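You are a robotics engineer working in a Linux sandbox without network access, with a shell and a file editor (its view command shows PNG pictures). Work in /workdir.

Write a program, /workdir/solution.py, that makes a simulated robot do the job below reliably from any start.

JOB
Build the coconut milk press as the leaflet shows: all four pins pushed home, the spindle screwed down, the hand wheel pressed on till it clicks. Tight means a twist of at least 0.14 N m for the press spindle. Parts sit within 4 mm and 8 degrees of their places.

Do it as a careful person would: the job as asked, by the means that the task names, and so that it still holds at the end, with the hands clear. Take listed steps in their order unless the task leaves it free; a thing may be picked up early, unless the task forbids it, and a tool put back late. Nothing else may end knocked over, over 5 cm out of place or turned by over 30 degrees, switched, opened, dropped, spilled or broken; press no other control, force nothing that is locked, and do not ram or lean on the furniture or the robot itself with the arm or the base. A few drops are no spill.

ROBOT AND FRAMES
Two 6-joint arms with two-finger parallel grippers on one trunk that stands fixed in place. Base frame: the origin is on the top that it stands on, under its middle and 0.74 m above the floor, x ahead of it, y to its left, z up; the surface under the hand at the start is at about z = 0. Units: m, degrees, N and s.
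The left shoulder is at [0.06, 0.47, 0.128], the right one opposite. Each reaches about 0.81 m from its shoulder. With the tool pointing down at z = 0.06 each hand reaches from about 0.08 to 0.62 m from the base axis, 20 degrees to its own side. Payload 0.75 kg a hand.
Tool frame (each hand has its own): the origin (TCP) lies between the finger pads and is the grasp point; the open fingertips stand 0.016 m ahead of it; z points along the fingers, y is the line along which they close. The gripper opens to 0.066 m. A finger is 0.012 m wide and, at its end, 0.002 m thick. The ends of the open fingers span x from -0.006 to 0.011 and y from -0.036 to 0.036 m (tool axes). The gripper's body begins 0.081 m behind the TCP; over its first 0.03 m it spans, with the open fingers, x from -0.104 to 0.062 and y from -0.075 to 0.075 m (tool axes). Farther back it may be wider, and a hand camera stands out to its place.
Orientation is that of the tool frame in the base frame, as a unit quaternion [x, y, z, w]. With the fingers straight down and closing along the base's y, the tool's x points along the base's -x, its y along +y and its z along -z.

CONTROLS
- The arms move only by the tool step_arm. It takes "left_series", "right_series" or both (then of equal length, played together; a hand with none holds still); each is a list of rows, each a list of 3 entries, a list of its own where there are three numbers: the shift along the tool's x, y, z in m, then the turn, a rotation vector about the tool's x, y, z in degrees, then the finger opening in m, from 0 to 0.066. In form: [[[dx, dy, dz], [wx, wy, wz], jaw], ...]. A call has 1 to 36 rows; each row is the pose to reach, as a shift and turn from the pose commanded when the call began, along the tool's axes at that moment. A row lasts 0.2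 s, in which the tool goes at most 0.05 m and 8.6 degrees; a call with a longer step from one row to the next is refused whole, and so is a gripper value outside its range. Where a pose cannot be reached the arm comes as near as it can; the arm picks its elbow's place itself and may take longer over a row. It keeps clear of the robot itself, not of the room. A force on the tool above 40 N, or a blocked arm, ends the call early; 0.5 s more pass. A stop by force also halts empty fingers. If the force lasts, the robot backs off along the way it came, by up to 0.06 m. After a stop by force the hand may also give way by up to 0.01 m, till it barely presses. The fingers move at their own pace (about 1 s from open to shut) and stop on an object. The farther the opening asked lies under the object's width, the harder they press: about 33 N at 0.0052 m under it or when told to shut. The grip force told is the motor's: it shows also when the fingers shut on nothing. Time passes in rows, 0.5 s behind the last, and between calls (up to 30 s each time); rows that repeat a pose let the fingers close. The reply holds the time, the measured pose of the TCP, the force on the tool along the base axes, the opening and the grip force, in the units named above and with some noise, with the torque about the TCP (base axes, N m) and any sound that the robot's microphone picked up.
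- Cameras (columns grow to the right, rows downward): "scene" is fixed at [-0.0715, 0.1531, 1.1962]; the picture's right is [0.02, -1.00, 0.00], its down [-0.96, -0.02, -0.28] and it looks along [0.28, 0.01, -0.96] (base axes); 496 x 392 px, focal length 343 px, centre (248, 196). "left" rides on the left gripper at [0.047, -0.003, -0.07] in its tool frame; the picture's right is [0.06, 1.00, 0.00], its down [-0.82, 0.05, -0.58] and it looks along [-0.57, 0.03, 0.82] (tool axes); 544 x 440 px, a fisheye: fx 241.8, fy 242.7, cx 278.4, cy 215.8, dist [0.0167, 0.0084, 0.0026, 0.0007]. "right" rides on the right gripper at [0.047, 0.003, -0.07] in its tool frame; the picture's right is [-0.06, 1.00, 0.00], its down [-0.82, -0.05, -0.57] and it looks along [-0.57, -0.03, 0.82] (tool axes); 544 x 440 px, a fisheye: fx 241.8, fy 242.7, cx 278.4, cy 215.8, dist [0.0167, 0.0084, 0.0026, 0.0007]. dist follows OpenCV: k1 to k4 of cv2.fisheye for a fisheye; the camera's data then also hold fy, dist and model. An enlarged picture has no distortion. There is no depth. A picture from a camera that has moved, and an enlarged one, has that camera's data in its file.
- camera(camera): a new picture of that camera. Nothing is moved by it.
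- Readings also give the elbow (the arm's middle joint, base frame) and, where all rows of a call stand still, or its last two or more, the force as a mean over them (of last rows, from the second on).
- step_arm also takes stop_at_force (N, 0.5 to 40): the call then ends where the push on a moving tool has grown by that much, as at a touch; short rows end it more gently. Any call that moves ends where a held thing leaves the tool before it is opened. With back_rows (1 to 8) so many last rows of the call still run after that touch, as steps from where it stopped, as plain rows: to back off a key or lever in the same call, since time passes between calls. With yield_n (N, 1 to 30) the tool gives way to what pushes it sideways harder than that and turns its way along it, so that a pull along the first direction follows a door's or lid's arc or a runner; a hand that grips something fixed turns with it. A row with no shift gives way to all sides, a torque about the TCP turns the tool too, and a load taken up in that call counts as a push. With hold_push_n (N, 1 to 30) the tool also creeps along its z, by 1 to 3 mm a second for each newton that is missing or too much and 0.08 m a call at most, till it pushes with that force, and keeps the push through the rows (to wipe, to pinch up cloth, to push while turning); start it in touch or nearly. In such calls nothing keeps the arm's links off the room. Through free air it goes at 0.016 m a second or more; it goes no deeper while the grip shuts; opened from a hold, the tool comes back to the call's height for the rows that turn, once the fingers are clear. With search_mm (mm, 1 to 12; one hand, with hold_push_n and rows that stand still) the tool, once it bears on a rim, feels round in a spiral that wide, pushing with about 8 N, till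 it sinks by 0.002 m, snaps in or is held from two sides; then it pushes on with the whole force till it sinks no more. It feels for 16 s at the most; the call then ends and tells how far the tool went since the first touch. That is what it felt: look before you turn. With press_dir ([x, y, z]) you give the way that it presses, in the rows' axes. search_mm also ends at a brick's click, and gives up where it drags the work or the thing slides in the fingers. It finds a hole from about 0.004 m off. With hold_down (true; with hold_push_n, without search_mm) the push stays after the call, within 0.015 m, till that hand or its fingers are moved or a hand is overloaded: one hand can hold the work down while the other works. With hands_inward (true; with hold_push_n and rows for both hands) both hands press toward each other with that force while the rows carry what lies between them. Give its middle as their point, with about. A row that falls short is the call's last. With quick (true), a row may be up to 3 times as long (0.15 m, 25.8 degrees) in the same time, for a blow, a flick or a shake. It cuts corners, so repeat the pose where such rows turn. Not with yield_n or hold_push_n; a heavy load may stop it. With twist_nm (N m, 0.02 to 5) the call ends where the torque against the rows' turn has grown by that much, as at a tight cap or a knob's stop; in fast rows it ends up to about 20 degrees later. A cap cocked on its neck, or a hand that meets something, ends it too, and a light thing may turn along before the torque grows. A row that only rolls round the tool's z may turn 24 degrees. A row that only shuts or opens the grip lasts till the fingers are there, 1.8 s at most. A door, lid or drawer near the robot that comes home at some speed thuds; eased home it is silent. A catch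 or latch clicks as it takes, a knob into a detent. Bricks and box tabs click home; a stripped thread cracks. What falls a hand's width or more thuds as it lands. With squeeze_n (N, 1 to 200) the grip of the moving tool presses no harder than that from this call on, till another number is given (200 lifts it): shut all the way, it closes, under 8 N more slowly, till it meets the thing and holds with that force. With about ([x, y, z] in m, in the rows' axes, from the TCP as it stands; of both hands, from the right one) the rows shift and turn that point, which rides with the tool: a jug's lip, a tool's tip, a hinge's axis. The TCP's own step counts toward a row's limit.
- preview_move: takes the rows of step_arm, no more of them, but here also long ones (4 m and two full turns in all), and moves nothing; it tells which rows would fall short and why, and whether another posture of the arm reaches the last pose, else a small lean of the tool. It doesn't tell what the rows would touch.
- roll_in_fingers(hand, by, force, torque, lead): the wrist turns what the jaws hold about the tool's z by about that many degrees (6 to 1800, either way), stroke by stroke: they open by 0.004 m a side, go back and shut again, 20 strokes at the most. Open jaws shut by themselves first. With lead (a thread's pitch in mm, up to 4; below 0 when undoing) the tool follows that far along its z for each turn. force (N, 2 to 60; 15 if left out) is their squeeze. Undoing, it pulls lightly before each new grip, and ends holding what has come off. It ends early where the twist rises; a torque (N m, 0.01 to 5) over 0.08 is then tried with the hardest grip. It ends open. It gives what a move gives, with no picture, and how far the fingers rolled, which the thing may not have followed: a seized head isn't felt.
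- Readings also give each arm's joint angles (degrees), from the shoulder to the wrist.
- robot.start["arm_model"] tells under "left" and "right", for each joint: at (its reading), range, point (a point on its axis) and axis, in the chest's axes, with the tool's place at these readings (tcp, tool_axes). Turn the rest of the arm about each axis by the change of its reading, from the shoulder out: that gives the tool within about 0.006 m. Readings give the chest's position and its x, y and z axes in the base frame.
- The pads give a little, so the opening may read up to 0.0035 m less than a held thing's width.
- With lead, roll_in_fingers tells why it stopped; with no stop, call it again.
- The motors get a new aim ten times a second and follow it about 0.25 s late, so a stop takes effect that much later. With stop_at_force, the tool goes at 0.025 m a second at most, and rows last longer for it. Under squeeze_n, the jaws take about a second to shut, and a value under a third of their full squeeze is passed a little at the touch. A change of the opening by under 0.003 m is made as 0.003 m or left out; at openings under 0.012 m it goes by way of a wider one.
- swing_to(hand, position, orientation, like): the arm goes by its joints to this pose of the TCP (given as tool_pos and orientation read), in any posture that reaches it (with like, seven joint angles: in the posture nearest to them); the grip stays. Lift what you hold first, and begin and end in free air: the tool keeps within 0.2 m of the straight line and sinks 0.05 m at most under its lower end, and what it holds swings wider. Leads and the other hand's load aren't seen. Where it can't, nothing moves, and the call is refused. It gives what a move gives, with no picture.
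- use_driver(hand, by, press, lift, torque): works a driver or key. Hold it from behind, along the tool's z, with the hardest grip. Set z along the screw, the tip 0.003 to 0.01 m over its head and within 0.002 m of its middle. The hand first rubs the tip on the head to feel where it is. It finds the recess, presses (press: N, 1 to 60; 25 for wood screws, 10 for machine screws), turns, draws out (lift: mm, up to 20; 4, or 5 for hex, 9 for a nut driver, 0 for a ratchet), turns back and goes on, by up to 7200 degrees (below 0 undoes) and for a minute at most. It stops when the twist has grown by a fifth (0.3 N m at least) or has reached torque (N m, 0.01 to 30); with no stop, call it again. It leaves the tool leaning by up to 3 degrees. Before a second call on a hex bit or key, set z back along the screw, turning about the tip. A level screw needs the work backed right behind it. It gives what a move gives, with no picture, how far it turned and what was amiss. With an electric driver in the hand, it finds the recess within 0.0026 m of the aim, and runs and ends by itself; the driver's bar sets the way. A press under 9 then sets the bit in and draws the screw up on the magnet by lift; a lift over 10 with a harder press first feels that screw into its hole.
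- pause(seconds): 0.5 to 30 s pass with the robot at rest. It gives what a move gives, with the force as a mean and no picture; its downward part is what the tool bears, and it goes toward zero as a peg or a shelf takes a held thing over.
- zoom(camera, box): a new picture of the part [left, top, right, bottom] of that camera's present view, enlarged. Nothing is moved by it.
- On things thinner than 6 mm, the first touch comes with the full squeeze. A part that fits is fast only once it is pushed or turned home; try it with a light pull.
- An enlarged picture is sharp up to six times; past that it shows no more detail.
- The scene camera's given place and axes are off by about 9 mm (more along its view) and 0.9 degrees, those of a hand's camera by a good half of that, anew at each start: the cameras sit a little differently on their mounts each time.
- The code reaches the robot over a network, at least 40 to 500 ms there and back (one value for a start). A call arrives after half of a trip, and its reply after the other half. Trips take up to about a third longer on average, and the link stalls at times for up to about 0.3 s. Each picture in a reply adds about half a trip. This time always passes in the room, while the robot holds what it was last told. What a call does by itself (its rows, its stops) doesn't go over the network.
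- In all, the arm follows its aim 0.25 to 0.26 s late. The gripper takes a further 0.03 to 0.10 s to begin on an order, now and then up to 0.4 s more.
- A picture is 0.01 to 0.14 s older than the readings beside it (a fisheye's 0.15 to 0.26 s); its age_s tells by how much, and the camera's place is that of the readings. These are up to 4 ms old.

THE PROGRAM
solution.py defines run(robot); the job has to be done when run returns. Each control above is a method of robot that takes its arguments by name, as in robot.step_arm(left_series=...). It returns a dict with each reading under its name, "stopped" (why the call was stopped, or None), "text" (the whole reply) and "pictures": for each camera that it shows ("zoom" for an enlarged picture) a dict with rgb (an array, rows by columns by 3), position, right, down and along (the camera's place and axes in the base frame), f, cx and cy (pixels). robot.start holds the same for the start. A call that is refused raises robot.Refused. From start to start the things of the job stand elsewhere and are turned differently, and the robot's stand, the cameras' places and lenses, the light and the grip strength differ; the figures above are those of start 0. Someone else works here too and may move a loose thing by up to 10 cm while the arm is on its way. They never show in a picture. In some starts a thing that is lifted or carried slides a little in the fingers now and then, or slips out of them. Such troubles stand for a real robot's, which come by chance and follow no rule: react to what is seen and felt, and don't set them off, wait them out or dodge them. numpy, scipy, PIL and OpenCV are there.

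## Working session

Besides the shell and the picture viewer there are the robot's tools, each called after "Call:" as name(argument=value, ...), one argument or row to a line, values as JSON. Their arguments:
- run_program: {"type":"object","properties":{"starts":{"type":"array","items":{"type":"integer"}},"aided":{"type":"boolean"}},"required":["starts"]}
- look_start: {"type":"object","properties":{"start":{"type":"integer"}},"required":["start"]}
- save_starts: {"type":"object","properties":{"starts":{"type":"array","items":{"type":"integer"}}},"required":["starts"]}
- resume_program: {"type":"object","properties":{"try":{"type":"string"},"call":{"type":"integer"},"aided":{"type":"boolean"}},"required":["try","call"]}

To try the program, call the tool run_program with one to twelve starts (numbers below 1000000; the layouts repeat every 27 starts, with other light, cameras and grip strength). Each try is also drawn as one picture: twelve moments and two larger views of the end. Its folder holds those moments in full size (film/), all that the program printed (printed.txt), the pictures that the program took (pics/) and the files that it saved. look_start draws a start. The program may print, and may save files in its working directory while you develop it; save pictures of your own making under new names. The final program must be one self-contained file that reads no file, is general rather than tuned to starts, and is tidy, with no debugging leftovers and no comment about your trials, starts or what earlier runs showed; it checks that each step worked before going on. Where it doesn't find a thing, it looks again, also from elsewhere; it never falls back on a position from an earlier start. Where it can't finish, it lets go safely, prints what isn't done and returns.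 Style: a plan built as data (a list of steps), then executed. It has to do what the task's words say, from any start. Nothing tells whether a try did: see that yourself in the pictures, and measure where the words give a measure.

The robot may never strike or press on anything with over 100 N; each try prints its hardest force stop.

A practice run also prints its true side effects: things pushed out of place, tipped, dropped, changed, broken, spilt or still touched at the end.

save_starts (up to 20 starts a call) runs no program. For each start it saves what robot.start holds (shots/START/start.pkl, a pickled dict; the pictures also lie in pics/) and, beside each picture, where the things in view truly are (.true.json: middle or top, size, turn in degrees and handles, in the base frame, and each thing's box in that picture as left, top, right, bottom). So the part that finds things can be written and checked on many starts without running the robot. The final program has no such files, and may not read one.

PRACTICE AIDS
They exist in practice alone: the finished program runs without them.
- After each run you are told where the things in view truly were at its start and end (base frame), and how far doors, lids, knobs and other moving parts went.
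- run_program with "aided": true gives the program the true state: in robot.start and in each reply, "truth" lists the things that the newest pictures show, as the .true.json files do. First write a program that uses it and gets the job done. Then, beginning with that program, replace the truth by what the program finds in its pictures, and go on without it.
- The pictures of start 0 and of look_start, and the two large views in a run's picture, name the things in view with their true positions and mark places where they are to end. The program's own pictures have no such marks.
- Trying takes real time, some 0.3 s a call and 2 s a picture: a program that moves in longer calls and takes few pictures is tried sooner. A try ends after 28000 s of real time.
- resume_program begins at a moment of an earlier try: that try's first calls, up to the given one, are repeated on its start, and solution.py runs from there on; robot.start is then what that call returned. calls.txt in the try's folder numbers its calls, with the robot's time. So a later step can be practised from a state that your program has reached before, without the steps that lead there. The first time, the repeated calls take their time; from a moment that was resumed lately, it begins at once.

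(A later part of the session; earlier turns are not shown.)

```bash
cd /workdir && cat src/a_geom.py src/b_shapes.py src/c_parts.py
```

```text
"""Builds the coconut milk press.

PLAN, near the end, lists the leaflet's steps, and run() works through them. The parts are modelled as simple solids,
whose edges are matched to enlarged pictures. One Kalman filter holds the parts' poses together with the errors of the
arms and cameras, which are first learnt from looks at the press's base. For each step a planner chooses the hand and
the grasp; the part is watched in the fingers, felt into its seat, pressed or screwed home, and checked in a picture.
After trouble the hands put down what they hold, the bench is searched anew, and the step is taken up again.

Lengths are in metres and angles in degrees unless said otherwise. A pose is a 4 x 4 matrix.
"""

import collections
import contextlib

import cv2
import numpy as np
from scipy import ndimage
from scipy.sparse.csgraph import dijkstra
from scipy.spatial import cKDTree
from scipy.spatial.transform import Rotation

MM = 0.001
EX, EY, EZ = np.eye(3)


# ---------------------------------------------------------------- frames

def rot(vector):
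    """The rotation matrix of a rotation vector in radians."""
    return cv2.Rodrigues(np.asarray(vector, float))[0]


def rotvec(matrix):
    return Rotation.from_matrix(matrix[:3, :3]).as_rotvec()


def frame(rotation=None, place=(0, 0, 0)):
    result = np.eye(4)
    if rotation is not None:
        result[:3, :3] = rotation
    result[:3, 3] = place
    return result


def shift(x=0.0, y=0.0, z=0.0):
    return frame(None, (x, y, z))


def moved(pose, vector):
    return frame(None, vector) @ pose


def turn(axis, degrees):
    return frame(rot(np.asarray(axis, float) * np.radians(degrees)))


def twist(six):
    """The frame of a shift (m) and a rotation vector (radians)."""
    return frame(rot(six[3:6]), six[:3])


def untwist(pose):
    return np.r_[pose[:3, 3], rotvec(pose)]


def inv(pose):
    return frame(pose[:3, :3].T, -pose[:3, :3].T @ pose[:3, 3])


def carry(pose, points):
    return np.asarray(points, float) @ pose[:3, :3].T + pose[:3, 3]


def unit(vector):
    vector = np.asarray(vector, float)
    return vector / (np.linalg.norm(vector, axis=-1, keepdims=True) + 1e-12)


def norm(vector):
    return float(np.linalg.norm(vector))


def angle(a, b):
    """The angle between two directions in degrees."""
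    return float(np.degrees(np.arccos(np.clip(unit(a) @ unit(b), -1, 1))))


def wrap(degrees, period=360.0):
    return (degrees + period / 2) % period - period / 2


def heading(vector):
    return float(np.degrees(np.arctan2(vector[1], vector[0])))


def swing(a, b):
    """The shortest rotation that takes direction a to direction b."""
    axis = np.cross(unit(a), unit(b))
    if norm(axis) < 1e-9:
        axis = np.cross(a, EX if abs(unit(a)[0]) < 0.9 else EY)
    return rot(unit(axis) * np.radians(angle(a, b)))


def blend(a, b, part):
    return frame(a[:3, :3] @ rot(rotvec(inv(a) @ b) * part), a[:3, 3] + (b[:3, 3] - a[:3, 3]) * part)


def gap(a, b):
    """How far two frames lie apart: metres and degrees."""
    return norm(a[:3, 3] - b[:3, 3]), float(np.degrees(norm(rotvec(inv(a) @ b))))


def skew(v):
    return np.array([[0, -v[2], v[1]], [v[2], 0, -v[0]], [-v[1], v[0], 0]], float)


def adjoint(pose):
    """Turns a small twist in the frame `pose` into the same twist in its parent frame."""
    r = pose[:3, :3]
    return np.block([[r, skew(pose[:3, 3]) @ r], [np.zeros((3, 3)), r]])


def doubt(millimetres, degrees, axes=None):
    """The covariance of a pose from its deviations along and about `axes` (its own if None)."""
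    cov = np.diag(np.r_[np.ones(3) * millimetres * MM, np.ones(3) * np.radians(degrees)] ** 2)
    if axes is None:
        return cov
    a = adjoint(frame(axes[:3, :3]))
    return a @ cov @ a.T


# ---------------------------------------------------------------- solids (drawn in millimetres)

(TABLE, WOOD, PINE, TEAK, BRASS, BLUE, WHITE, RED, BLACK, STEEL, FINGER, ROBOT) = range(12)
COLOURS = np.array([(88, 120, 102), (190, 141, 98), (212, 170, 106), (140, 98, 74), (245, 212, 110),
                    (76, 120, 205), (205, 205, 205), (175, 60, 58), (70, 70, 72), (190, 190, 190),
                    (35, 35, 32), (45, 45, 48)], float)
PITCH = 1.2 * MM


def along(a, b):
    """Evenly spaced points on a line, with their tangents."""
    count = max(2, int(round(norm(b - a) / PITCH)))
    return a + np.outer((np.arange(count) + 0.5) / count, b - a), np.tile(unit(b - a), (count, 1))


class Solid:
    """A convex piece that runs from one counter-clockwise outline to another."""

    def __init__(self, low, high, rounded):
        self.low, self.high, self.rounded = low, high, rounded
        corners = np.vstack([low, high])
        self.middle = corners.mean(0)
        self.radius = np.linalg.norm(corners - self.middle, axis=1).max()
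        run = np.roll(low, -1, 0) - low + np.roll(high, -1, 0) - high
        self.sides = unit(np.cross(run, high - low + np.roll(high - low, -1, 0)))
        self.axis = unit(np.cross(run[0], run[1]))
        self.normals = np.vstack([self.sides[::3] if rounded else self.sides, -self.axis, self.axis])
        self.offsets = (corners @ self.normals.T).max(0)

    def moved(self, pose):
        return Solid(carry(pose, self.low), carry(pose, self.high), self.rounded)

    def at(self, x=0.0, y=0.0, z=0.0):
        return self.moved(shift(x * MM, y * MM, z * MM))

    def creases(self):
        rims = (self.low, self.high)
        if self.rounded:
            return [(rim, unit(np.roll(rim, -1, 0) - np.roll(rim, 1, 0))) for rim in rims]
        lines = [(rim, np.roll(rim, -1, 0)) for rim in rims] + [rims]
        return [along(a, b) for starts, ends in lines for a, b in zip(starts, ends)]

    def horizon(self, eye):
        """The lines along which a round side turns away from the eye."""
        if not self.rounded:
            return []
        facing = ((eye - self.low) * self.sides).sum(1) > 0
        return [along(self.low[i], self.high[i]) for i in np.flatnonzero(facing != np.roll(facing, 1))]

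    def span(self, eye, rays, grow):
        """Where rays enter and leave it, and through which of its planes."""
        slope = rays @ self.normals.T
        slope[np.abs(slope) < 1e-9] = 1e-9
        reach = (self.offsets + grow - self.normals @ eye) / slope
        entry, leave = np.where(slope < 0, reach, -9.0), np.where(slope > 0, reach, 9.0)
        i, j, rows = entry.argmax(1), leave.argmin(1), np.arange(len(rays))
        return entry[rows, i], leave[rows, j], i, j

    def near(self, eye, rays):
        to = self.middle - eye
        return to @ to - (rays @ to) ** 2 < (self.radius + 2 * MM) ** 2

    def outside(self, points):
        return (points @ self.normals.T - self.offsets).max(1)


def loft(low, high, z0, z1, rounded=False):
    return Solid(np.c_[low, np.full(len(low), z0)] * MM, np.c_[high, np.full(len(high), z1)] * MM, rounded)


def oblong(x0, x1, y0, y1):
    return np.array([[x0, y0], [x1, y0], [x1, y1], [x0, y1]], float)


def box(x0, x1, y0, y1, z0, z1):
    return loft(oblong(x0, x1, y0, y1), oblong(x0, x1, y0, y1), z0, z1)


def cone(r0, r1, z0, z1, lean=0.0):
    count = 3 * int(12 + 0.8 * max(r0, r1))
    angles = np.arange(count) * 2 * np.pi / count
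    ring = np.c_[np.cos(angles), np.sin(angles)]
    return loft(ring * r0, ring * r1 + (lean, 0), z0, z1, True)


def rod(radius, z0, z1):
    return cone(radius, radius, z0, z1)


def cross_bore(radius, x0, x1, y, z):
    return rod(radius, x0, x1).moved(turn(EY, 90)).at(0, y, z)


def block_distance(points, middle, half, rounded):
    """The signed distance from a box or an upright cylinder."""
    off = np.abs(points - middle)
    if rounded:
        off = np.stack([np.hypot(off[:, 0], off[:, 1]) - half[0], off[:, 2] - half[2]], 1)
    else:
        off = off - half
    return np.sqrt((np.maximum(off, 0) ** 2).sum(1)) + np.minimum(off.max(1), 0)


class Shape:
    """Convex pieces of given materials, less convex holes with the light that reaches into them."""

    def __init__(self, pieces, holes=()):
        self.materials, self.pieces = zip(*pieces)
        self.light, self.holes = zip(*holes) if holes else ((), ())
        corners = np.vstack([np.vstack([s.low, s.high]) for s in self.pieces])
        self.corners = corners
        self.middle = (corners.min(0) + corners.max(0)) / 2
        self.radius = np.linalg.norm(corners - self.middle, axis=1).max()
        self.known_creases = None
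        self.blocks = []
        for piece in self.pieces:
            rim = np.vstack([piece.low, piece.high])
            if not any(block_distance(rim, *block).max() < 3 * MM for block in self.blocks):
                upright = piece.rounded and abs(piece.axis[2]) > 0.99
                self.blocks.append(((rim.min(0) + rim.max(0)) / 2, np.ptp(rim, axis=0) / 2, upright))
        self.hollows = [(hole.low.mean(0) + 0.1 * EZ, np.ptp(hole.low, axis=0) / 2 + 0.1 * EZ, True)
                        for hole in self.holes if hole.rounded and hole.radius > 30 * MM]

    def distance(self, points):
        """Roughly how far points lie outside it."""
        outer = np.min([block_distance(points, *block) for block in self.blocks], axis=0)
        return np.max([outer] + [-block_distance(points, *hollow) for hollow in self.hollows], axis=0)

    def skin(self, spacing=0.013):
        """A few points spread over the surface."""
        points = [self.creases()[0]] + [low + (high - low) * part for piece in self.pieces if piece.rounded
                                        for low, high in [(piece.low, piece.high)] for part in (0.25, 0.5, 0.75)]
        points = np.vstack(points)
        points = points[np.argsort(-np.linalg.norm(points - self.middle, axis=1))]
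        return points[np.unique(np.floor(points / spacing) @ (1, 512, 512 ** 2), return_index=True)[1]]

    def inside(self, points):
        def within(solids):
            hit = np.zeros(len(points), bool)
            for solid in solids:
                close = np.flatnonzero(((points - solid.middle) ** 2).sum(1) < (solid.radius + MM) ** 2)
                hit[close] |= solid.outside(points[close]) <= 1e-9
            return hit
        return within(self.pieces) & ~within(self.holes)

    def creases(self):
        """Those edges of the pieces and holes that are edges of the whole."""
        if self.known_creases is None:
            points, tangents = map(np.vstack, zip(*[c for s in self.pieces + self.holes for c in s.creases()]))
            u = unit(np.cross(tangents, (0.31, 0.57, 0.76)))
            v = np.cross(tangents, u)
            filled = sum(self.inside(points + 0.7 * MM * (u * np.cos(a) + v * np.sin(a))).astype(int)
                         for a in (np.arange(32) + 0.5) * np.pi / 16)
            keep = (filled > 2) & (filled < 30) & (np.abs(filled - 16) > 2)
            self.known_creases = points[keep], tangents[keep]
        return self.known_creases

    def edges(self, eye):
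        lines = [self.creases()] + [line for s in self.pieces for line in s.horizon(eye)]
        return tuple(map(np.vstack, zip(*lines)))

    def cast(self, eye, rays, grow=0.0):
        """Depth, material, normal and light where unit rays from the eye first meet it."""
        count = len(rays)
        depth, material = np.full(count, np.inf), np.zeros(count, int)
        normal, light = np.zeros((count, 3)), np.ones(count)
        gaps = []
        for hole, lit in zip(self.holes, self.light):
            i = np.flatnonzero(hole.near(eye, rays))
            if len(i):
                t0, t1, plane = np.full(count, 9.0), np.full(count, -9.0), np.zeros(count, int)
                t0[i], t1[i], _, plane[i] = hole.span(eye, rays[i], 1e-6 - grow)
                gaps.append((t0, t1, -hole.normals[plane], lit))
        for piece, stuff in zip(self.pieces, self.materials):
            i = np.flatnonzero(piece.near(eye, rays))
            if not len(i):
                continue
            t0, t1, plane, _ = piece.span(eye, rays[i], grow)
            met = (t0 < t1) & (t0 > 0) & (t0 < depth[i])
            i, t0, t1, face, lit = i[met], t0[met], t1[met], piece.normals[plane[met]], np.ones(met.sum())
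            for h0, h1, wall, dim in gaps * 2:
                through = (h0[i] <= t0) & (t0 < h1[i])
                t0[through], face[through], lit[through] = h1[i[through]], wall[i[through]], dim
            met = (t0 < t1) & (t0 < depth[i])
            i = i[met]
            depth[i], material[i], normal[i], light[i] = t0[met], stuff, face[met], lit[met]
        return depth, material, normal, light


def render(eye, rays, bodies, grow=0.0):
    """Depth, material, expected colour and light along rays through (shape, pose) bodies on the bench."""
    depth = np.full(len(rays), np.inf)
    material, up, light = np.full(len(rays), TABLE), np.ones(len(rays)), np.ones(len(rays))
    for shape, pose in bodies:
        to = carry(pose, shape.middle) - eye
        i = np.flatnonzero(to @ to - (rays @ to) ** 2 < (shape.radius + 2 * MM) ** 2)
        if len(i):
            d, m, n, lit = shape.cast(carry(inv(pose), eye), rays[i] @ pose[:3, :3], grow)
            met = d < depth[i]
            i = i[met]
            depth[i], material[i], up[i], light[i] = d[met], m[met], n[met] @ pose[2, :3], lit[met]
    colour = COLOURS[material] * (light * np.clip(0.45 + 0.55 * up, 0.3, 1))[:, None]
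    colour[((material == STEEL) & (up < 0.9)) | (material == ROBOT)] = np.nan
    return depth, material, colour, light


# ---------------------------------------------------------------- the kit

PLATE = 10.0
BLOCK_TOP = 46.1
POST_Y = 90.0
CUP_X = -93.0


def joint_holes(z0, z1, pin_z, light):
    """The two mortises of the base or the beam, each with its cross bore."""
    holes = []
    for y in (-POST_Y, POST_Y):
        holes += [(light, box(-13.45, 13.45, y - 9.45, y + 9.45, z0, z1)),
                  (0.4, cross_bore(4.4, -25, -13.45, y, pin_z)), (0.4, cross_bore(4.4, 13.45, 25, y, pin_z))]
    return holes


def tenon(tip, shoulder):
    full, cut, way = oblong(-12.7, 12.7, -8.85, 8.85), oblong(-11, 11, -7.1, 7.1), np.sign(shoulder - tip)
    chamfer = loft(cut, full, tip, tip + 2) if way > 0 else loft(full, cut, tip - 2, tip)
    return [(PINE, chamfer), (PINE, box(-12.7, 12.7, -8.85, 8.85, *sorted((tip + 2 * way, shoulder))))]


def lobes():
    lobe = (rod(8.3, 15.6, 25.8).at(19.65), cone(8.3, 7.5, 25.8, 30, -3.2).at(19.65))
    return [(BLACK, piece.moved(turn(EZ, 45 * k))) for k in range(8) for piece in lobe]


BASE = Shape([(WOOD, box(-127.7, 61.4, -124.3, 124.3, -1.7, PLATE)),
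              (WOOD, box(-24.85, 24.85, -119.75, 119.75, PLATE, BLOCK_TOP)),
              (WOOD, rod(57.9, PLATE, 51.3)), (WOOD, rod(31.4, PLATE, 15.3).at(CUP_X))]
             + [(STEEL, rod(3.8, PLATE, 12).at(x, y)) for x in (-112, 45.9) for y in (-110, 110)],
             [(0.9, rod(53.25, 46.6, 51.3)), (0.9, rod(26.45, PLATE, 15.3).at(CUP_X))]
             + joint_holes(PLATE, BLOCK_TOP, 31.4, 0.4))
CUP = Shape([(STEEL, cone(25.1, 27, 0, 34))], [(1.0, cone(23.5, 25.45, 1.5, 34))])
PAN = Shape([(BLUE, rod(52, 0, 22)), (BLUE, box(-83.85, -47.6, -12.85, 12.85, 5.6, 17.7))],
            [(0.9, rod(48.9, 6.8, 22)), (0.9, box(-83.85, -40, -10.15, 10.15, 6.8, 22))])
DISC = Shape([(WHITE, rod(45.5, 0, 5)), (WHITE, rod(36.1, 5, 8.65)), (WHITE, cone(36.1, 33, 8.65, 11)),
              (WHITE, rod(6.5, 11, 28.2)), (WHITE, cone(6.5, 5, 28.2, 30))])
SLEEVE = Shape([(STEEL, rod(39.5, 0, 58))], [(0.7, rod(36.4, 0, 58))])
PLUNGER = Shape([(PINE, rod(35, 0, 20.85)), (PINE, rod(13.95, 20.85, 68)), (PINE, cone(13.95, 12, 68, 70))])
UPRIGHT = Shape([(PINE, box(-12.7, 12.7, -14.7, 14.7, 30.5, 141.5))] + tenon(0, 30.5) + tenon(172, 141.5),
                [(0.4, cross_bore(4.5, -12.7, 12.7, 0, z)) for z in (15, 157)])
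BEAM = Shape([(WOOD, box(-24.9, 24.9, -114.85, 114.85, 0, 29.75)), (BRASS, rod(16, 29.75, 31.9))],
             [(0.2, rod(7.3, 0, 31.9))] + joint_holes(0, 29.75, 15, 0.5))
PIN = Shape([(RED, cone(6.8, 8.9, 0, 2)), (RED, rod(8.9, 2, 20)), (STEEL, rod(4.05, 20, 71)),
             (STEEL, cone(4.05, 2.4, 71, 76.5))])
SPINDLE = Shape([(STEEL, cone(3.5, 6.3, 0, 5)), (STEEL, rod(6.3, 5, 56)), (STEEL, rod(14.9, 56, 72.3)),
                 (STEEL, rod(4.5, 72.3, 83.5)), (STEEL, cone(4.5, 3.3, 83.5, 86))])
WHEEL = Shape([(BLACK, rod(13, 0, 15.6)), (BLACK, rod(25.4, 15.6, 25.8)), (BLACK, cone(25.4, 22.2, 25.8, 30))]
              + lobes())
HOLDER = Shape([(TEAK, box(-82, 82, -24.9, 24.9, 0, 27.8))],
               [(0.5, rod(7.9, 5, 27.8).at(-55))]
               + [(0.5, box(x - 14.15, x + 14.15, -10.1, 10.1, 5, 27.8)) for x in (0, 55)])
REST = Shape([(PINE, box(0, 72.3, -69.9, 69.9, -1.7, 4.3)), (PINE, box(23.65, 29.4, -69.9, 69.9, 4.3, 19.3)),
              (PINE, box(47.65, 61.45, -69.9, 69.9, 4.3, 19.3))],
             [(0.6, box(23, 63, y - 4.75, y + 4.75, 9, 19.3)) for y in (-54, -18, 18, 54)])
TENT = np.array([(0, 0), (167, 100), (0, 300)], float)
LEAFLET = Shape([(WHITE, loft(TENT, TENT, -212, 212).moved(turn(EX, 90)))])


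def finger(side):
    """A finger as the hand's camera sees it, with the middle of the closed jaws as its origin."""
    cuts = [(-62, (-29.6, 24.3, 7.9, 52)), (-20, (-14.8, 16, 3.75, 18.25)), (17.6, (-1.5, 8.5, 0, 1.55))]
    rims = [(z, oblong(x0, x1, *sorted((side * y0, side * y1)))) for z, (x0, x1, y0, y1) in cuts]
    return [(stuff, loft(low, high, z0, z1)) for stuff, (z0, low), (z1, high) in zip((ROBOT, FINGER), rims, rims[1:])]


FINGERS = {side: finger(side) for side in (-1, 1)}


def jaws(width):
    return Shape([(stuff, piece.moved(shift(y=side * width / 2)))
                  for side, pieces in FINGERS.items() for stuff, piece in pieces])


PALM = Shape([(ROBOT, box(*sizes)) for sizes in ((-27, 27, -76, 76, -96, -60), (25, 60, -12, 12, -92, -72),
                                                 (-116, 10, -25, 25, -137, -96), (-38, 38, -38, 38, -225, -130))])
FOREARM = Shape([(ROBOT, box(-35, 35, -45, 45, -35, 300))])
UPPER_ARM = Shape([(ROBOT, box(-25, 25, -40, 40, 0, 250)), (ROBOT, box(-25, 95, -45, 45, 250, 335))])
FOOT = Shape([(ROBOT, rod(104, 0, 10)), (ROBOT, rod(62, 0, 110)), (ROBOT, box(-35, 35, -50, 50, 110, 160)),
              (ROBOT, box(-185, 0, -50, 50, 0, 75))])
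TRUNK = Shape([(ROBOT, rod(54, 0, 125)), (ROBOT, cone(28, 28, 110, 510, -135)),
               (ROBOT, box(-180, -60, -70, 70, 500, 820))])
FOOT_BERTH = Shape([(ROBOT, rod(104, 0, 10)), (ROBOT, rod(66, 0, 150)), (ROBOT, rod(60, 150, 190)),
                    (ROBOT, box(-190, 0, -80, 80, 0, 100))])
TRUNK_BERTH = Shape([(ROBOT, rod(72, 0, 130).at(-10)), (ROBOT, box(-160, 30, -50, 50, 120, 900))])
```

```bash
cd /workdir && cat src/d_vision.py src/e_arm.py
```

```text
# ---------------------------------------------------------------- matching shapes to pictures

OPPONENT = np.array([[0.45, 0.45, 0.45], [0.95, -0.95, 0], [0.45, 0.45, -0.9]], np.float32)
DICE = np.random.default_rng(0)


class View:
    """An undistorted picture, with the arms' readings at its time."""

    def __init__(self, rgb, focal, centre, camera):
        self.rgb, self.focal, self.centre, self.camera = rgb, focal, np.asarray(centre, float), camera
        self.readings, self.widths = {}, {}
        self.size, self.half = np.array(rgb.shape[1::-1]), None
        smooth = cv2.GaussianBlur(rgb.astype(np.float32), (0, 0), 0.8)
        self.image = smooth @ OPPONENT.T

    def halved(self):
        if self.half is None:
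            rgb = cv2.resize(self.rgb[:self.size[1] // 2 * 2, :self.size[0] // 2 * 2], None, fx=0.5, fy=0.5,
                             interpolation=cv2.INTER_AREA)
            self.half = View(rgb, self.focal / 2, (self.centre - 0.5) / 2, self.camera)
        return self.half

    def grain(self):
        """A slope of colour that plain surfaces rarely show in this picture."""
        step = np.linalg.norm(self.image[::5, 2::3] - self.image[::5, :-2:3], axis=2) / 2
        return float(np.clip(4 * np.percentile(step, 40), 1.2, 4))

    def project(self, points):
        return points[..., :2] / np.maximum(points[..., 2:], 1e-3) * self.focal + self.centre

    def rays(self, pixels):
        return unit(np.c_[(pixels - self.centre) / self.focal, np.ones(len(pixels))])

    def holds(self, pixels, border=3):
        return ((pixels > border) & (pixels < self.size - 1 - border)).all(-1)

    def slopes(self, pixels, normals, reach):
        """The colour's slope across each edge, from -reach to reach pixels off it."""
        steps = np.arange(-reach - 1, reach + 2, dtype=np.float32)
        total = 0
        for side in (-2.0, -0.7, 0.7, 2.0):
            line = (pixels + side * normals[:, ::-1] * (-1, 1))[:, None] + normals[:, None] * steps[:, None]
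            total = total + cv2.remap(self.image, line.astype(np.float32), None, cv2.INTER_LINEAR,
                                      borderMode=cv2.BORDER_REPLICATE)
        return (total[:, 2:] - total[:, :-2]) / 8


class Outline:
    """The edges of a shape that a camera should see, with the change of colour across each."""

    def __init__(self, view, camera, shape, pose, others, spacing=4.0, hidden=ROBOT):
        self.view, self.seen = view, inv(camera) @ pose
        points, tangents = shape.edges(inv(self.seen)[:3, 3])
        local = carry(self.seen, points)
        pixels = view.project(local)
        way = view.project(local + 1e-5 * tangents @ self.seen[:3, :3].T) - pixels
        scale = view.focal / np.maximum(local[:, 2], 1e-3)
        keep = (local[:, 2] > 0.02) & view.holds(pixels) & (np.linalg.norm(way, axis=1) > 2e-6 * scale)
        i = np.flatnonzero(keep)
        eye, bodies = camera[:3, 3], [(shape, pose)] + list(others)
        depth = render(eye, unit(local[i]) @ camera[:3, :3].T, bodies, -0.25 * MM)[0]
        i = i[depth > np.linalg.norm(local[i], axis=1) - 0.2 * MM]
        slant = np.round(np.arctan2(way[i, 1], way[i, 0]) % np.pi * 4 / np.pi) % 4
        cells = np.c_[np.floor(pixels[i] / spacing), slant] @ (1, 4096, 4096 ** 2)
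        i = i[np.unique(cells, return_index=True)[1]]
        normals = unit(way[i])[:, ::-1] * (-1, 1)
        off = normals * np.maximum(1.5, 0.5 * MM * scale[i])[:, None]
        rays = view.rays(np.vstack([pixels[i] - off, pixels[i] + off])) @ camera[:3, :3].T
        depth, material, colour, light = render(eye, rays, bodies)
        covered = (material >= hidden) & (depth < np.tile(np.linalg.norm(local[i], axis=1), 2) + 3 * MM)
        material, colour, light = material.reshape(2, -1), colour.reshape(2, -1, 3), light.reshape(2, -1)
        keep = ~covered.reshape(2, -1).any(0) & (material != TABLE).any(0)
        self.points, self.pixels, self.normals = points[i][keep], pixels[i][keep], normals[keep]
        self.scale, self.material = scale[i][keep], material[:, keep]
        change = (colour[1] - colour[0])[keep] @ OPPONENT.T
        contrast = np.linalg.norm(change, axis=1)
        plain = (material[0] == material[1])[keep] & (light.min(0) > 0.7)[keep]
        self.trust = np.where(contrast > 22, np.where(plain, 0.35, 1.0), 0.0)
        self.change = unit(np.nan_to_num(change))
        self.weight = np.where(contrast > 22, np.where(plain, 0.7, 1.0), np.where(np.isnan(contrast), 0.6, 0.25))

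    def jacobian(self):
        """Pixels across each edge for a small twist of the shape."""
        local = carry(self.seen, self.points)
        pull = np.c_[self.normals, -(self.normals * local[:, :2]).sum(1) / local[:, 2]] * self.scale[:, None]
        pull = pull @ self.seen[:3, :3]
        return np.c_[pull, np.cross(self.points, pull)]

    def candidates(self, reach, most=5):
        """Offsets and merits of the picture's edges that could be each of these."""
        slope = self.view.slopes(self.pixels, self.normals, reach + 1)
        size = np.linalg.norm(slope, axis=2)
        agree = (slope * self.change[:, None]).sum(2) / (size + 1e-6)
        plain = self.view.grain()
        suits = np.clip(0.85 + self.trust[:, None] * (1.1 * agree - 0.65), 0.05, 1)
        merit = size ** 2 / (size ** 2 + plain ** 2) * suits
        before, middle, after = size[:, :-2], size[:, 1:-1], size[:, 2:]
        merit = np.where((middle >= before) & (middle > after) & (middle > 0.5 * plain), merit[:, 1:-1], 0)
        peak = np.clip(0.5 * (before - after) / (before - 2 * middle + after - 1e-9), -1, 1)
        offset = np.arange(-reach, reach + 1) + peak
        best = np.argsort(-merit, axis=1)[:, :most]
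        return np.take_along_axis(offset, best, 1), np.take_along_axis(merit, best, 1)


class Evidence:
    """What a picture says about small moves z of an outline, in units of the prior's deviation."""

    def __init__(self, outline, root, reach, least=0.2 * MM):
        self.jacobian = outline.jacobian() @ root
        self.offset, self.merit = outline.candidates(reach, 3 + reach // 5)
        self.weight = outline.weight
        self.width = np.maximum(0.7, least * outline.scale)

    def nearest(self, z, blur):
        miss = self.offset[None] - (z @ self.jacobian.T)[..., None]
        fit = self.merit * np.exp(-0.5 * (miss / (blur * self.width[:, None])) ** 2)
        best = fit.argmax(2)[..., None]
        return np.take_along_axis(miss, best, 2)[..., 0], np.take_along_axis(fit, best, 2)[..., 0]

    def quality(self, z, blur=1.0):
        return self.nearest(z, blur)[1] @ self.weight / self.weight.sum()

    def guesses(self, count):
        """Moves that each explain a few edges drawn at random."""
        rows = np.arange(count)
        z, cov = np.zeros((count, 6)), np.tile(np.eye(6), (count, 1, 1))
        odds = self.weight * self.merit[:, 0] + 1e-6
        for _ in range(9):
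            drawn = DICE.choice(len(odds), (count, 5), p=odds / odds.sum())
            spread = np.einsum('hki,hij,hkj->hk', self.jacobian[drawn], cov, self.jacobian[drawn])
            pick = spread.argmax(1)
            i = drawn[rows, pick]
            variance = spread[rows, pick] + (1.5 * self.width[i]) ** 2
            miss = self.offset[i] - (z * self.jacobian[i]).sum(1, keepdims=True)
            chance = self.merit[i] * np.exp(-0.25 * miss ** 2 / variance[:, None])
            k = (chance * DICE.exponential(size=chance.shape) ** 2).argmax(1)
            gain = np.einsum('hij,hj->hi', cov, self.jacobian[i]) / variance[:, None]
            gain *= chance[rows, k, None] > 0.03
            z += gain * miss[rows, k, None]
            cov -= gain[:, :, None] * gain[:, None] * variance[:, None, None]
        return z

    def polish(self, z, home, blurs):
        """Reweighted least squares from each move; also the information at the end."""
        for blur in blurs:
            miss, fit = self.nearest(z, blur)
            weight = fit * self.weight / (blur * self.width) ** 2 * 0.5
            information = np.einsum('hn,ni,nj->hij', weight, self.jacobian, self.jacobian, optimize=True)
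            pull = (weight * miss) @ self.jacobian + home - z
            z = z + np.linalg.solve(information + np.eye(6), pull[..., None])[..., 0]
        return z, information


class Match:
    def __init__(self, pose, information=np.zeros((6, 6)), quality=0.0, weight=0.0, surprise=0.0):
        self.pose, self.information = pose, information
        self.quality, self.weight, self.surprise = quality, weight, surprise


def match(view, camera, shape, pose, cov, others=(), hidden=FINGER):
    """The pose near `pose` (covariance `cov`) at which the shape's edges fit the picture best."""
    root = np.linalg.cholesky(cov + 1e-14 * np.eye(6))
    whiten = np.linalg.inv(root)
    outline = Outline(view, camera, shape, pose, others, 5.0, hidden)
    if outline.weight.sum() < 12:
        return Match(pose)
    spread = np.percentile(np.linalg.norm(outline.jacobian() @ root, axis=1), 90)
    levels = [view]
    while spread > 14 and len(outline.pixels) > 110 and len(levels) < 4:
        levels.insert(0, levels[0].halved())
        outline, spread = Outline(levels[0], camera, shape, pose, others, 4.0, hidden), spread / 2
    evidence = Evidence(outline, root, int(np.clip(3 * spread + 2, 4, 45)))
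    worth = 0.25 * min(outline.weight.sum(), 400)
    blur = float(np.clip(spread / 6, 1.3, 2.5))
    z = np.vstack([np.zeros(6), evidence.guesses(int(np.clip(40 * spread, 60, 400)))])
    z = z[np.argsort((z * z).sum(1) / 2 - worth * evidence.quality(z, 1.5 * blur))[:24]]
    z = evidence.polish(z, 0, (2 * blur, 1.5 * blur, blur, blur))[0]
    cost = (z * z).sum(1) / 2 - worth * evidence.quality(z, blur)
    starts = []
    for k in np.argsort(cost):
        distinct = all(np.percentile(np.abs(evidence.jacobian @ (z[k] - s)), 85) > 2.5 for s in starts)
        if distinct and len(starts) < 3 and cost[k] < cost.min() + 0.12 * worth:
            starts.append(z[k])
    results = [Match(pose)]
    for start in starts:
        found = pose @ twist(root @ start)
        for level, reach in [(level, 6) for level in levels] + [(view, 3)]:
            blurs = (3, 2.5, 2, 1.5, 1.2) if reach > 3 else (1.5, 1.2, 1, 1)
            outline = Outline(level, camera, shape, found, others, 4.0, hidden)
            if outline.weight.sum() < 12:
                break
            evidence = Evidence(outline, root, reach)
            step, information = evidence.polish(np.zeros((1, 6)), whiten @ untwist(inv(found) @ pose), blurs)
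            found = found @ twist(root @ step[0])
        else:
            results.append(Match(found, whiten.T @ information[0] @ whiten, float(evidence.quality(step)[0]),
                                 float(outline.weight.sum()), norm(whiten @ untwist(inv(pose) @ found))))
    return max(results, key=lambda m: worth * m.quality - m.surprise ** 2 / 2)


# ---------------------------------------------------------------- the arms' joints (degrees)

SIDE = {'left': -1.0, 'right': 1.0}
OTHER = {'left': 'right', 'right': 'left'}
LINKS = np.array([(0, 0, 0), (0, 0, 0), (0.05955, 0, 0.3), (0, 0, 0.3), (0, 0, 0), (0, 0, 0), (0, 0, 0.1998)])
ROLLS = np.array([True, False, False, True, False, True])
LOWEST, HIGHEST = np.array([-150, -85, 22, -165, 10, -168]), np.array([150, 66, 160, 165, 121, 168])
MASSES = np.array([0, 0.79, 0.32, 0.41, 0.115, 0.85])
CENTRES = np.array([(0, 0, 0), (0, 0, 0.2), (0, 0, 0.106), (0, 0, -0.05), (0, 0, 0.047), (0.01, 0, 0.11)])


def shoulder(hand):
    return np.array([0.06, -0.47 * SIDE[hand], 0.128])


def foot(hand):
    return shift(*shoulder(hand)[:2])


def hinge(roll, degrees):
    """Rotations about z (a roll) or y, for any number of angles."""
    cos, sin = np.cos(np.radians(degrees)), np.sin(np.radians(degrees))
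    i, j = (0, 1) if roll else (2, 0)
    result = np.tile(np.eye(4), np.shape(degrees) + (1, 1))
    result[..., i, i], result[..., j, j], result[..., j, i], result[..., i, j] = cos, cos, sin, -sin
    return result


def chain(hand, q):
    """The frames of the six links and of the tool, for any number of postures."""
    frames = [frame(None, shoulder(hand))]
    for k, roll in enumerate(ROLLS):
        link = hinge(roll, q[..., k] * (SIDE[hand] if roll else 1))
        link[..., :3, 3] = LINKS[k]
        frames.append(frames[-1] @ link)
    return np.stack(frames[1:] + [frames[-1] @ frame(None, LINKS[6])], -3)


def tool_at(hand, q):
    return chain(hand, q)[..., 6, :, :]


def posture(hand, tool):
    """The elbow-up postures that reach the tool poses; NaN where there is none."""
    side, upper, fore = SIDE[hand], norm(LINKS[2]), norm(LINKS[3])
    wrist = tool[..., :3, 3] - LINKS[6, 2] * tool[..., :3, 2] - shoulder(hand)
    reach = np.linalg.norm(wrist, axis=-1)
    waist = np.degrees(np.arctan2(wrist[..., 1], wrist[..., 0]))
    with np.errstate(invalid='ignore'):
        lean = np.arccos(wrist[..., 2] / reach)
        first = np.degrees(lean - np.arccos((upper ** 2 + reach ** 2 - fore ** 2) / (2 * upper * reach))
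                           - np.arctan2(LINKS[2, 0], LINKS[2, 2]))
        second = np.degrees(lean + np.arccos((fore ** 2 + reach ** 2 - upper ** 2) / (2 * fore * reach)))
    w = np.swapaxes(hinge(True, waist) @ hinge(False, second), -1, -2)[..., :3, :3] @ tool[..., :3, :3]
    rest = np.degrees([side * np.arctan2(w[..., 1, 2], w[..., 0, 2]), np.arccos(np.clip(w[..., 2, 2], -1, 1)),
                       side * np.arctan2(w[..., 2, 1], -w[..., 2, 0])])
    return np.stack([side * waist, first, second - first, *rest], -1)


def leeway(q):
    """How many degrees the postures stay inside the joints' useful range."""
    return np.nan_to_num(np.minimum(q - LOWEST, HIGHEST - q).min(-1), nan=-99.0)


def joint_axes(hand, frames):
    return np.where(ROLLS[:, None], SIDE[hand] * frames[:6, :3, 2], frames[:6, :3, 1])


def levers(hand, q):
    """The tool's shift and turn in the base frame for a radian of each joint."""
    frames = chain(hand, q)
    axes = joint_axes(hand, frames)
    return np.c_[np.cross(axes, frames[6, :3, 3] - frames[:6, :3, 3]), axes].T


def weight_torque(hand, q):
    frames = chain(hand, q)
    centres = np.einsum('kij,kj->ki', frames[:6, :3, :3], CENTRES) + frames[:6, :3, 3]
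    beyond = np.triu(np.ones((6, 6))) * MASSES
    moment = beyond @ centres - beyond.sum(1, keepdims=True) * frames[:6, :3, 3]
    return (np.cross(moment, -9.81 * EZ) * joint_axes(hand, frames)).sum(1)


def read_tool(reply, hand):
    return frame(Rotation.from_quat(reply[hand + '_orientation']).as_matrix(), reply[hand + '_tool_pos'])


def read_joints(reply, hand):
    """The joint readings, refined by the finer reading of the tool's place."""
    q, tool = np.delete(np.array(reply[hand + '_joint angles'], float), 2), read_tool(reply, hand)
    now = tool_at(hand, q)
    trust = np.r_[np.full(3, 1 / (0.06 * MM)), np.full(3, 1 / np.radians(0.05))]
    miss = np.r_[tool[:3, 3] - now[:3, 3], rotvec(tool[:3, :3] @ now[:3, :3].T)] * trust
    slope = np.radians(levers(hand, q)) * trust[:, None]
    return q + np.linalg.solve(slope.T @ slope + np.eye(6) / 0.05 ** 2, slope.T @ miss)


def read_camera(picture):
    u, _, v = np.linalg.svd(np.array([picture['right'], picture['down'], picture['along']], float).T)
    return frame(u @ v, picture['position'])


# ---------------------------------------------------------------- what is believed, and how surely

JOINT_DOUBT = np.array([1.4, 0.7, 0.7, 3.2, 2.0, 2.8])
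GIVE, GIVE_DOUBT = np.array([0, 0, -0.07, 0.15, 0.1, 0]), np.array([0.01, 0.04, 0.06, 0.2, 0.2, 0.1])
MOUNT_DOUBT, SLACK = doubt(np.array([5, 4, 3]), 0.4), doubt(0.4, 0.1)


class Belief:
    """A Kalman filter over the arms' errors and over frames that hang from one another."""

    def __init__(self):
        self.value, self.parent, self.index, self.cov = {}, {}, {}, np.zeros((0, 0))
        self.readings, self.wrists = {}, {}

    def put(self, name, value, cov, parent=None):
        if name not in self.index:
            self.index[name] = slice(len(self.cov), len(self.cov) + 6)
            self.cov = np.pad(self.cov, (0, 6))
        part = self.index[name]
        self.value[name], self.parent[name] = value, parent
        self.cov[part], self.cov[:, part] = 0, 0
        self.cov[part, part] = cov

    def doubt_arm(self, hand):
        """Starts afresh on an arm's errors, from the best values so far."""
        self.put((hand, 'offset'), self.value.get((hand, 'offset'), np.zeros(6)), np.diag(JOINT_DOUBT ** 2))
        self.put((hand, 'give'), GIVE.copy(), np.diag(GIVE_DOUBT ** 2))
        link = adjoint(frame(None, shoulder(hand)))
        self.put((hand, 'mount'), np.eye(4), link @ MOUNT_DOUBT @ link.T)
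        self.put(hand, np.eye(4), SLACK)
        self.wrists.pop(hand, None)

    def read(self, hand, q):
        """Takes in new readings; what the arm's model leaves over fades as the arm moves on."""
        kept = np.exp(-norm(q - self.readings.get(hand, q)) / 35)
        part = self.index[hand]
        self.cov[part] *= kept
        self.cov[:, part] *= kept
        self.cov[part, part] += (1 - kept ** 2) * SLACK
        self.value[hand], self.readings[hand] = twist(untwist(self.value[hand]) * kept), q
        self.wrists.pop(hand, None)

    def error(self, hand, q):
        return self.value[hand, 'offset'] + self.value[hand, 'give'] * weight_torque(hand, q)

    def wrist(self, hand):
        """The arm's true joints, the tool pose that they give and its slopes."""
        if hand not in self.wrists:
            q = self.readings[hand] + self.error(hand, self.readings[hand])
            tool = tool_at(hand, q)
            slope = adjoint(frame(tool[:3, :3].T)) @ np.radians(levers(hand, q))
            self.wrists[hand] = q, tool, slope, weight_torque(hand, q)
        return self.wrists[hand]

    def pose(self, name):
        if name is None:
            return np.eye(4)
        if name in SIDE:
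            return self.value[name, 'mount'] @ self.wrist(name)[1] @ self.value[name]
        return self.pose(self.parent[name]) @ self.value[name]

    def jacobian(self, name):
        result = np.zeros((6, len(self.cov)))
        if name in SIDE:
            tool, slope, torque = self.wrist(name)[1:]
            result[:, self.index[name, 'mount']] = adjoint(inv(tool))
            result[:, self.index[name, 'offset']], result[:, self.index[name, 'give']] = slope, slope * torque
        elif name is not None:
            result = adjoint(inv(self.value[name])) @ self.jacobian(self.parent[name])
        if name is not None:
            result[:, self.index[name]] += np.eye(6)
        return result

    def between(self, name, other):
        """How the twist of one frame, seen from another, follows the state."""
        return self.jacobian(name) - adjoint(inv(self.pose(name)) @ self.pose(other)) @ self.jacobian(other)

    def spread(self, name, other=None):
        link = self.between(name, other)
        return link @ self.cov @ link.T

    def hang(self, name, parent):
        """From now on the frame moves with another parent."""
        link, part = self.between(name, parent), self.index[name]
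        self.value[name], self.parent[name] = inv(self.pose(parent)) @ self.pose(name), parent
        row = link @ self.cov
        self.cov[part], self.cov[:, part] = row, row.T
        self.cov[part, part] = row @ link.T

    def relabel(self, name, like):
        """Describes a frame by another that is fixed to it."""
        link, part = adjoint(inv(like)), self.index[name]
        self.value[name] = self.value[name] @ like
        self.cov[part] = link @ self.cov[part]
        self.cov[:, part] = self.cov[:, part] @ link.T

    def loosen(self, name, cov):
        self.cov[self.index[name], self.index[name]] += cov

    def take(self, name, camera, found, noise):
        """Takes in a match of the frame, made with the prior spread(name, camera) + noise."""
        link = self.between(name, camera)
        before = link @ self.cov @ link.T + noise
        gain = np.linalg.solve(before, link @ self.cov).T
        step = gain @ untwist(inv(self.pose(name)) @ found.pose)
        self.cov = self.cov - gain @ (before - np.linalg.inv(np.linalg.inv(before) + found.information)) @ gain.T
        self.cov = (self.cov + self.cov.T) / 2
        for key, part in self.index.items():
            value = self.value[key]
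            self.value[key] = value + step[part] if value.ndim == 1 else value @ twist(step[part])
        self.wrists.clear()
```

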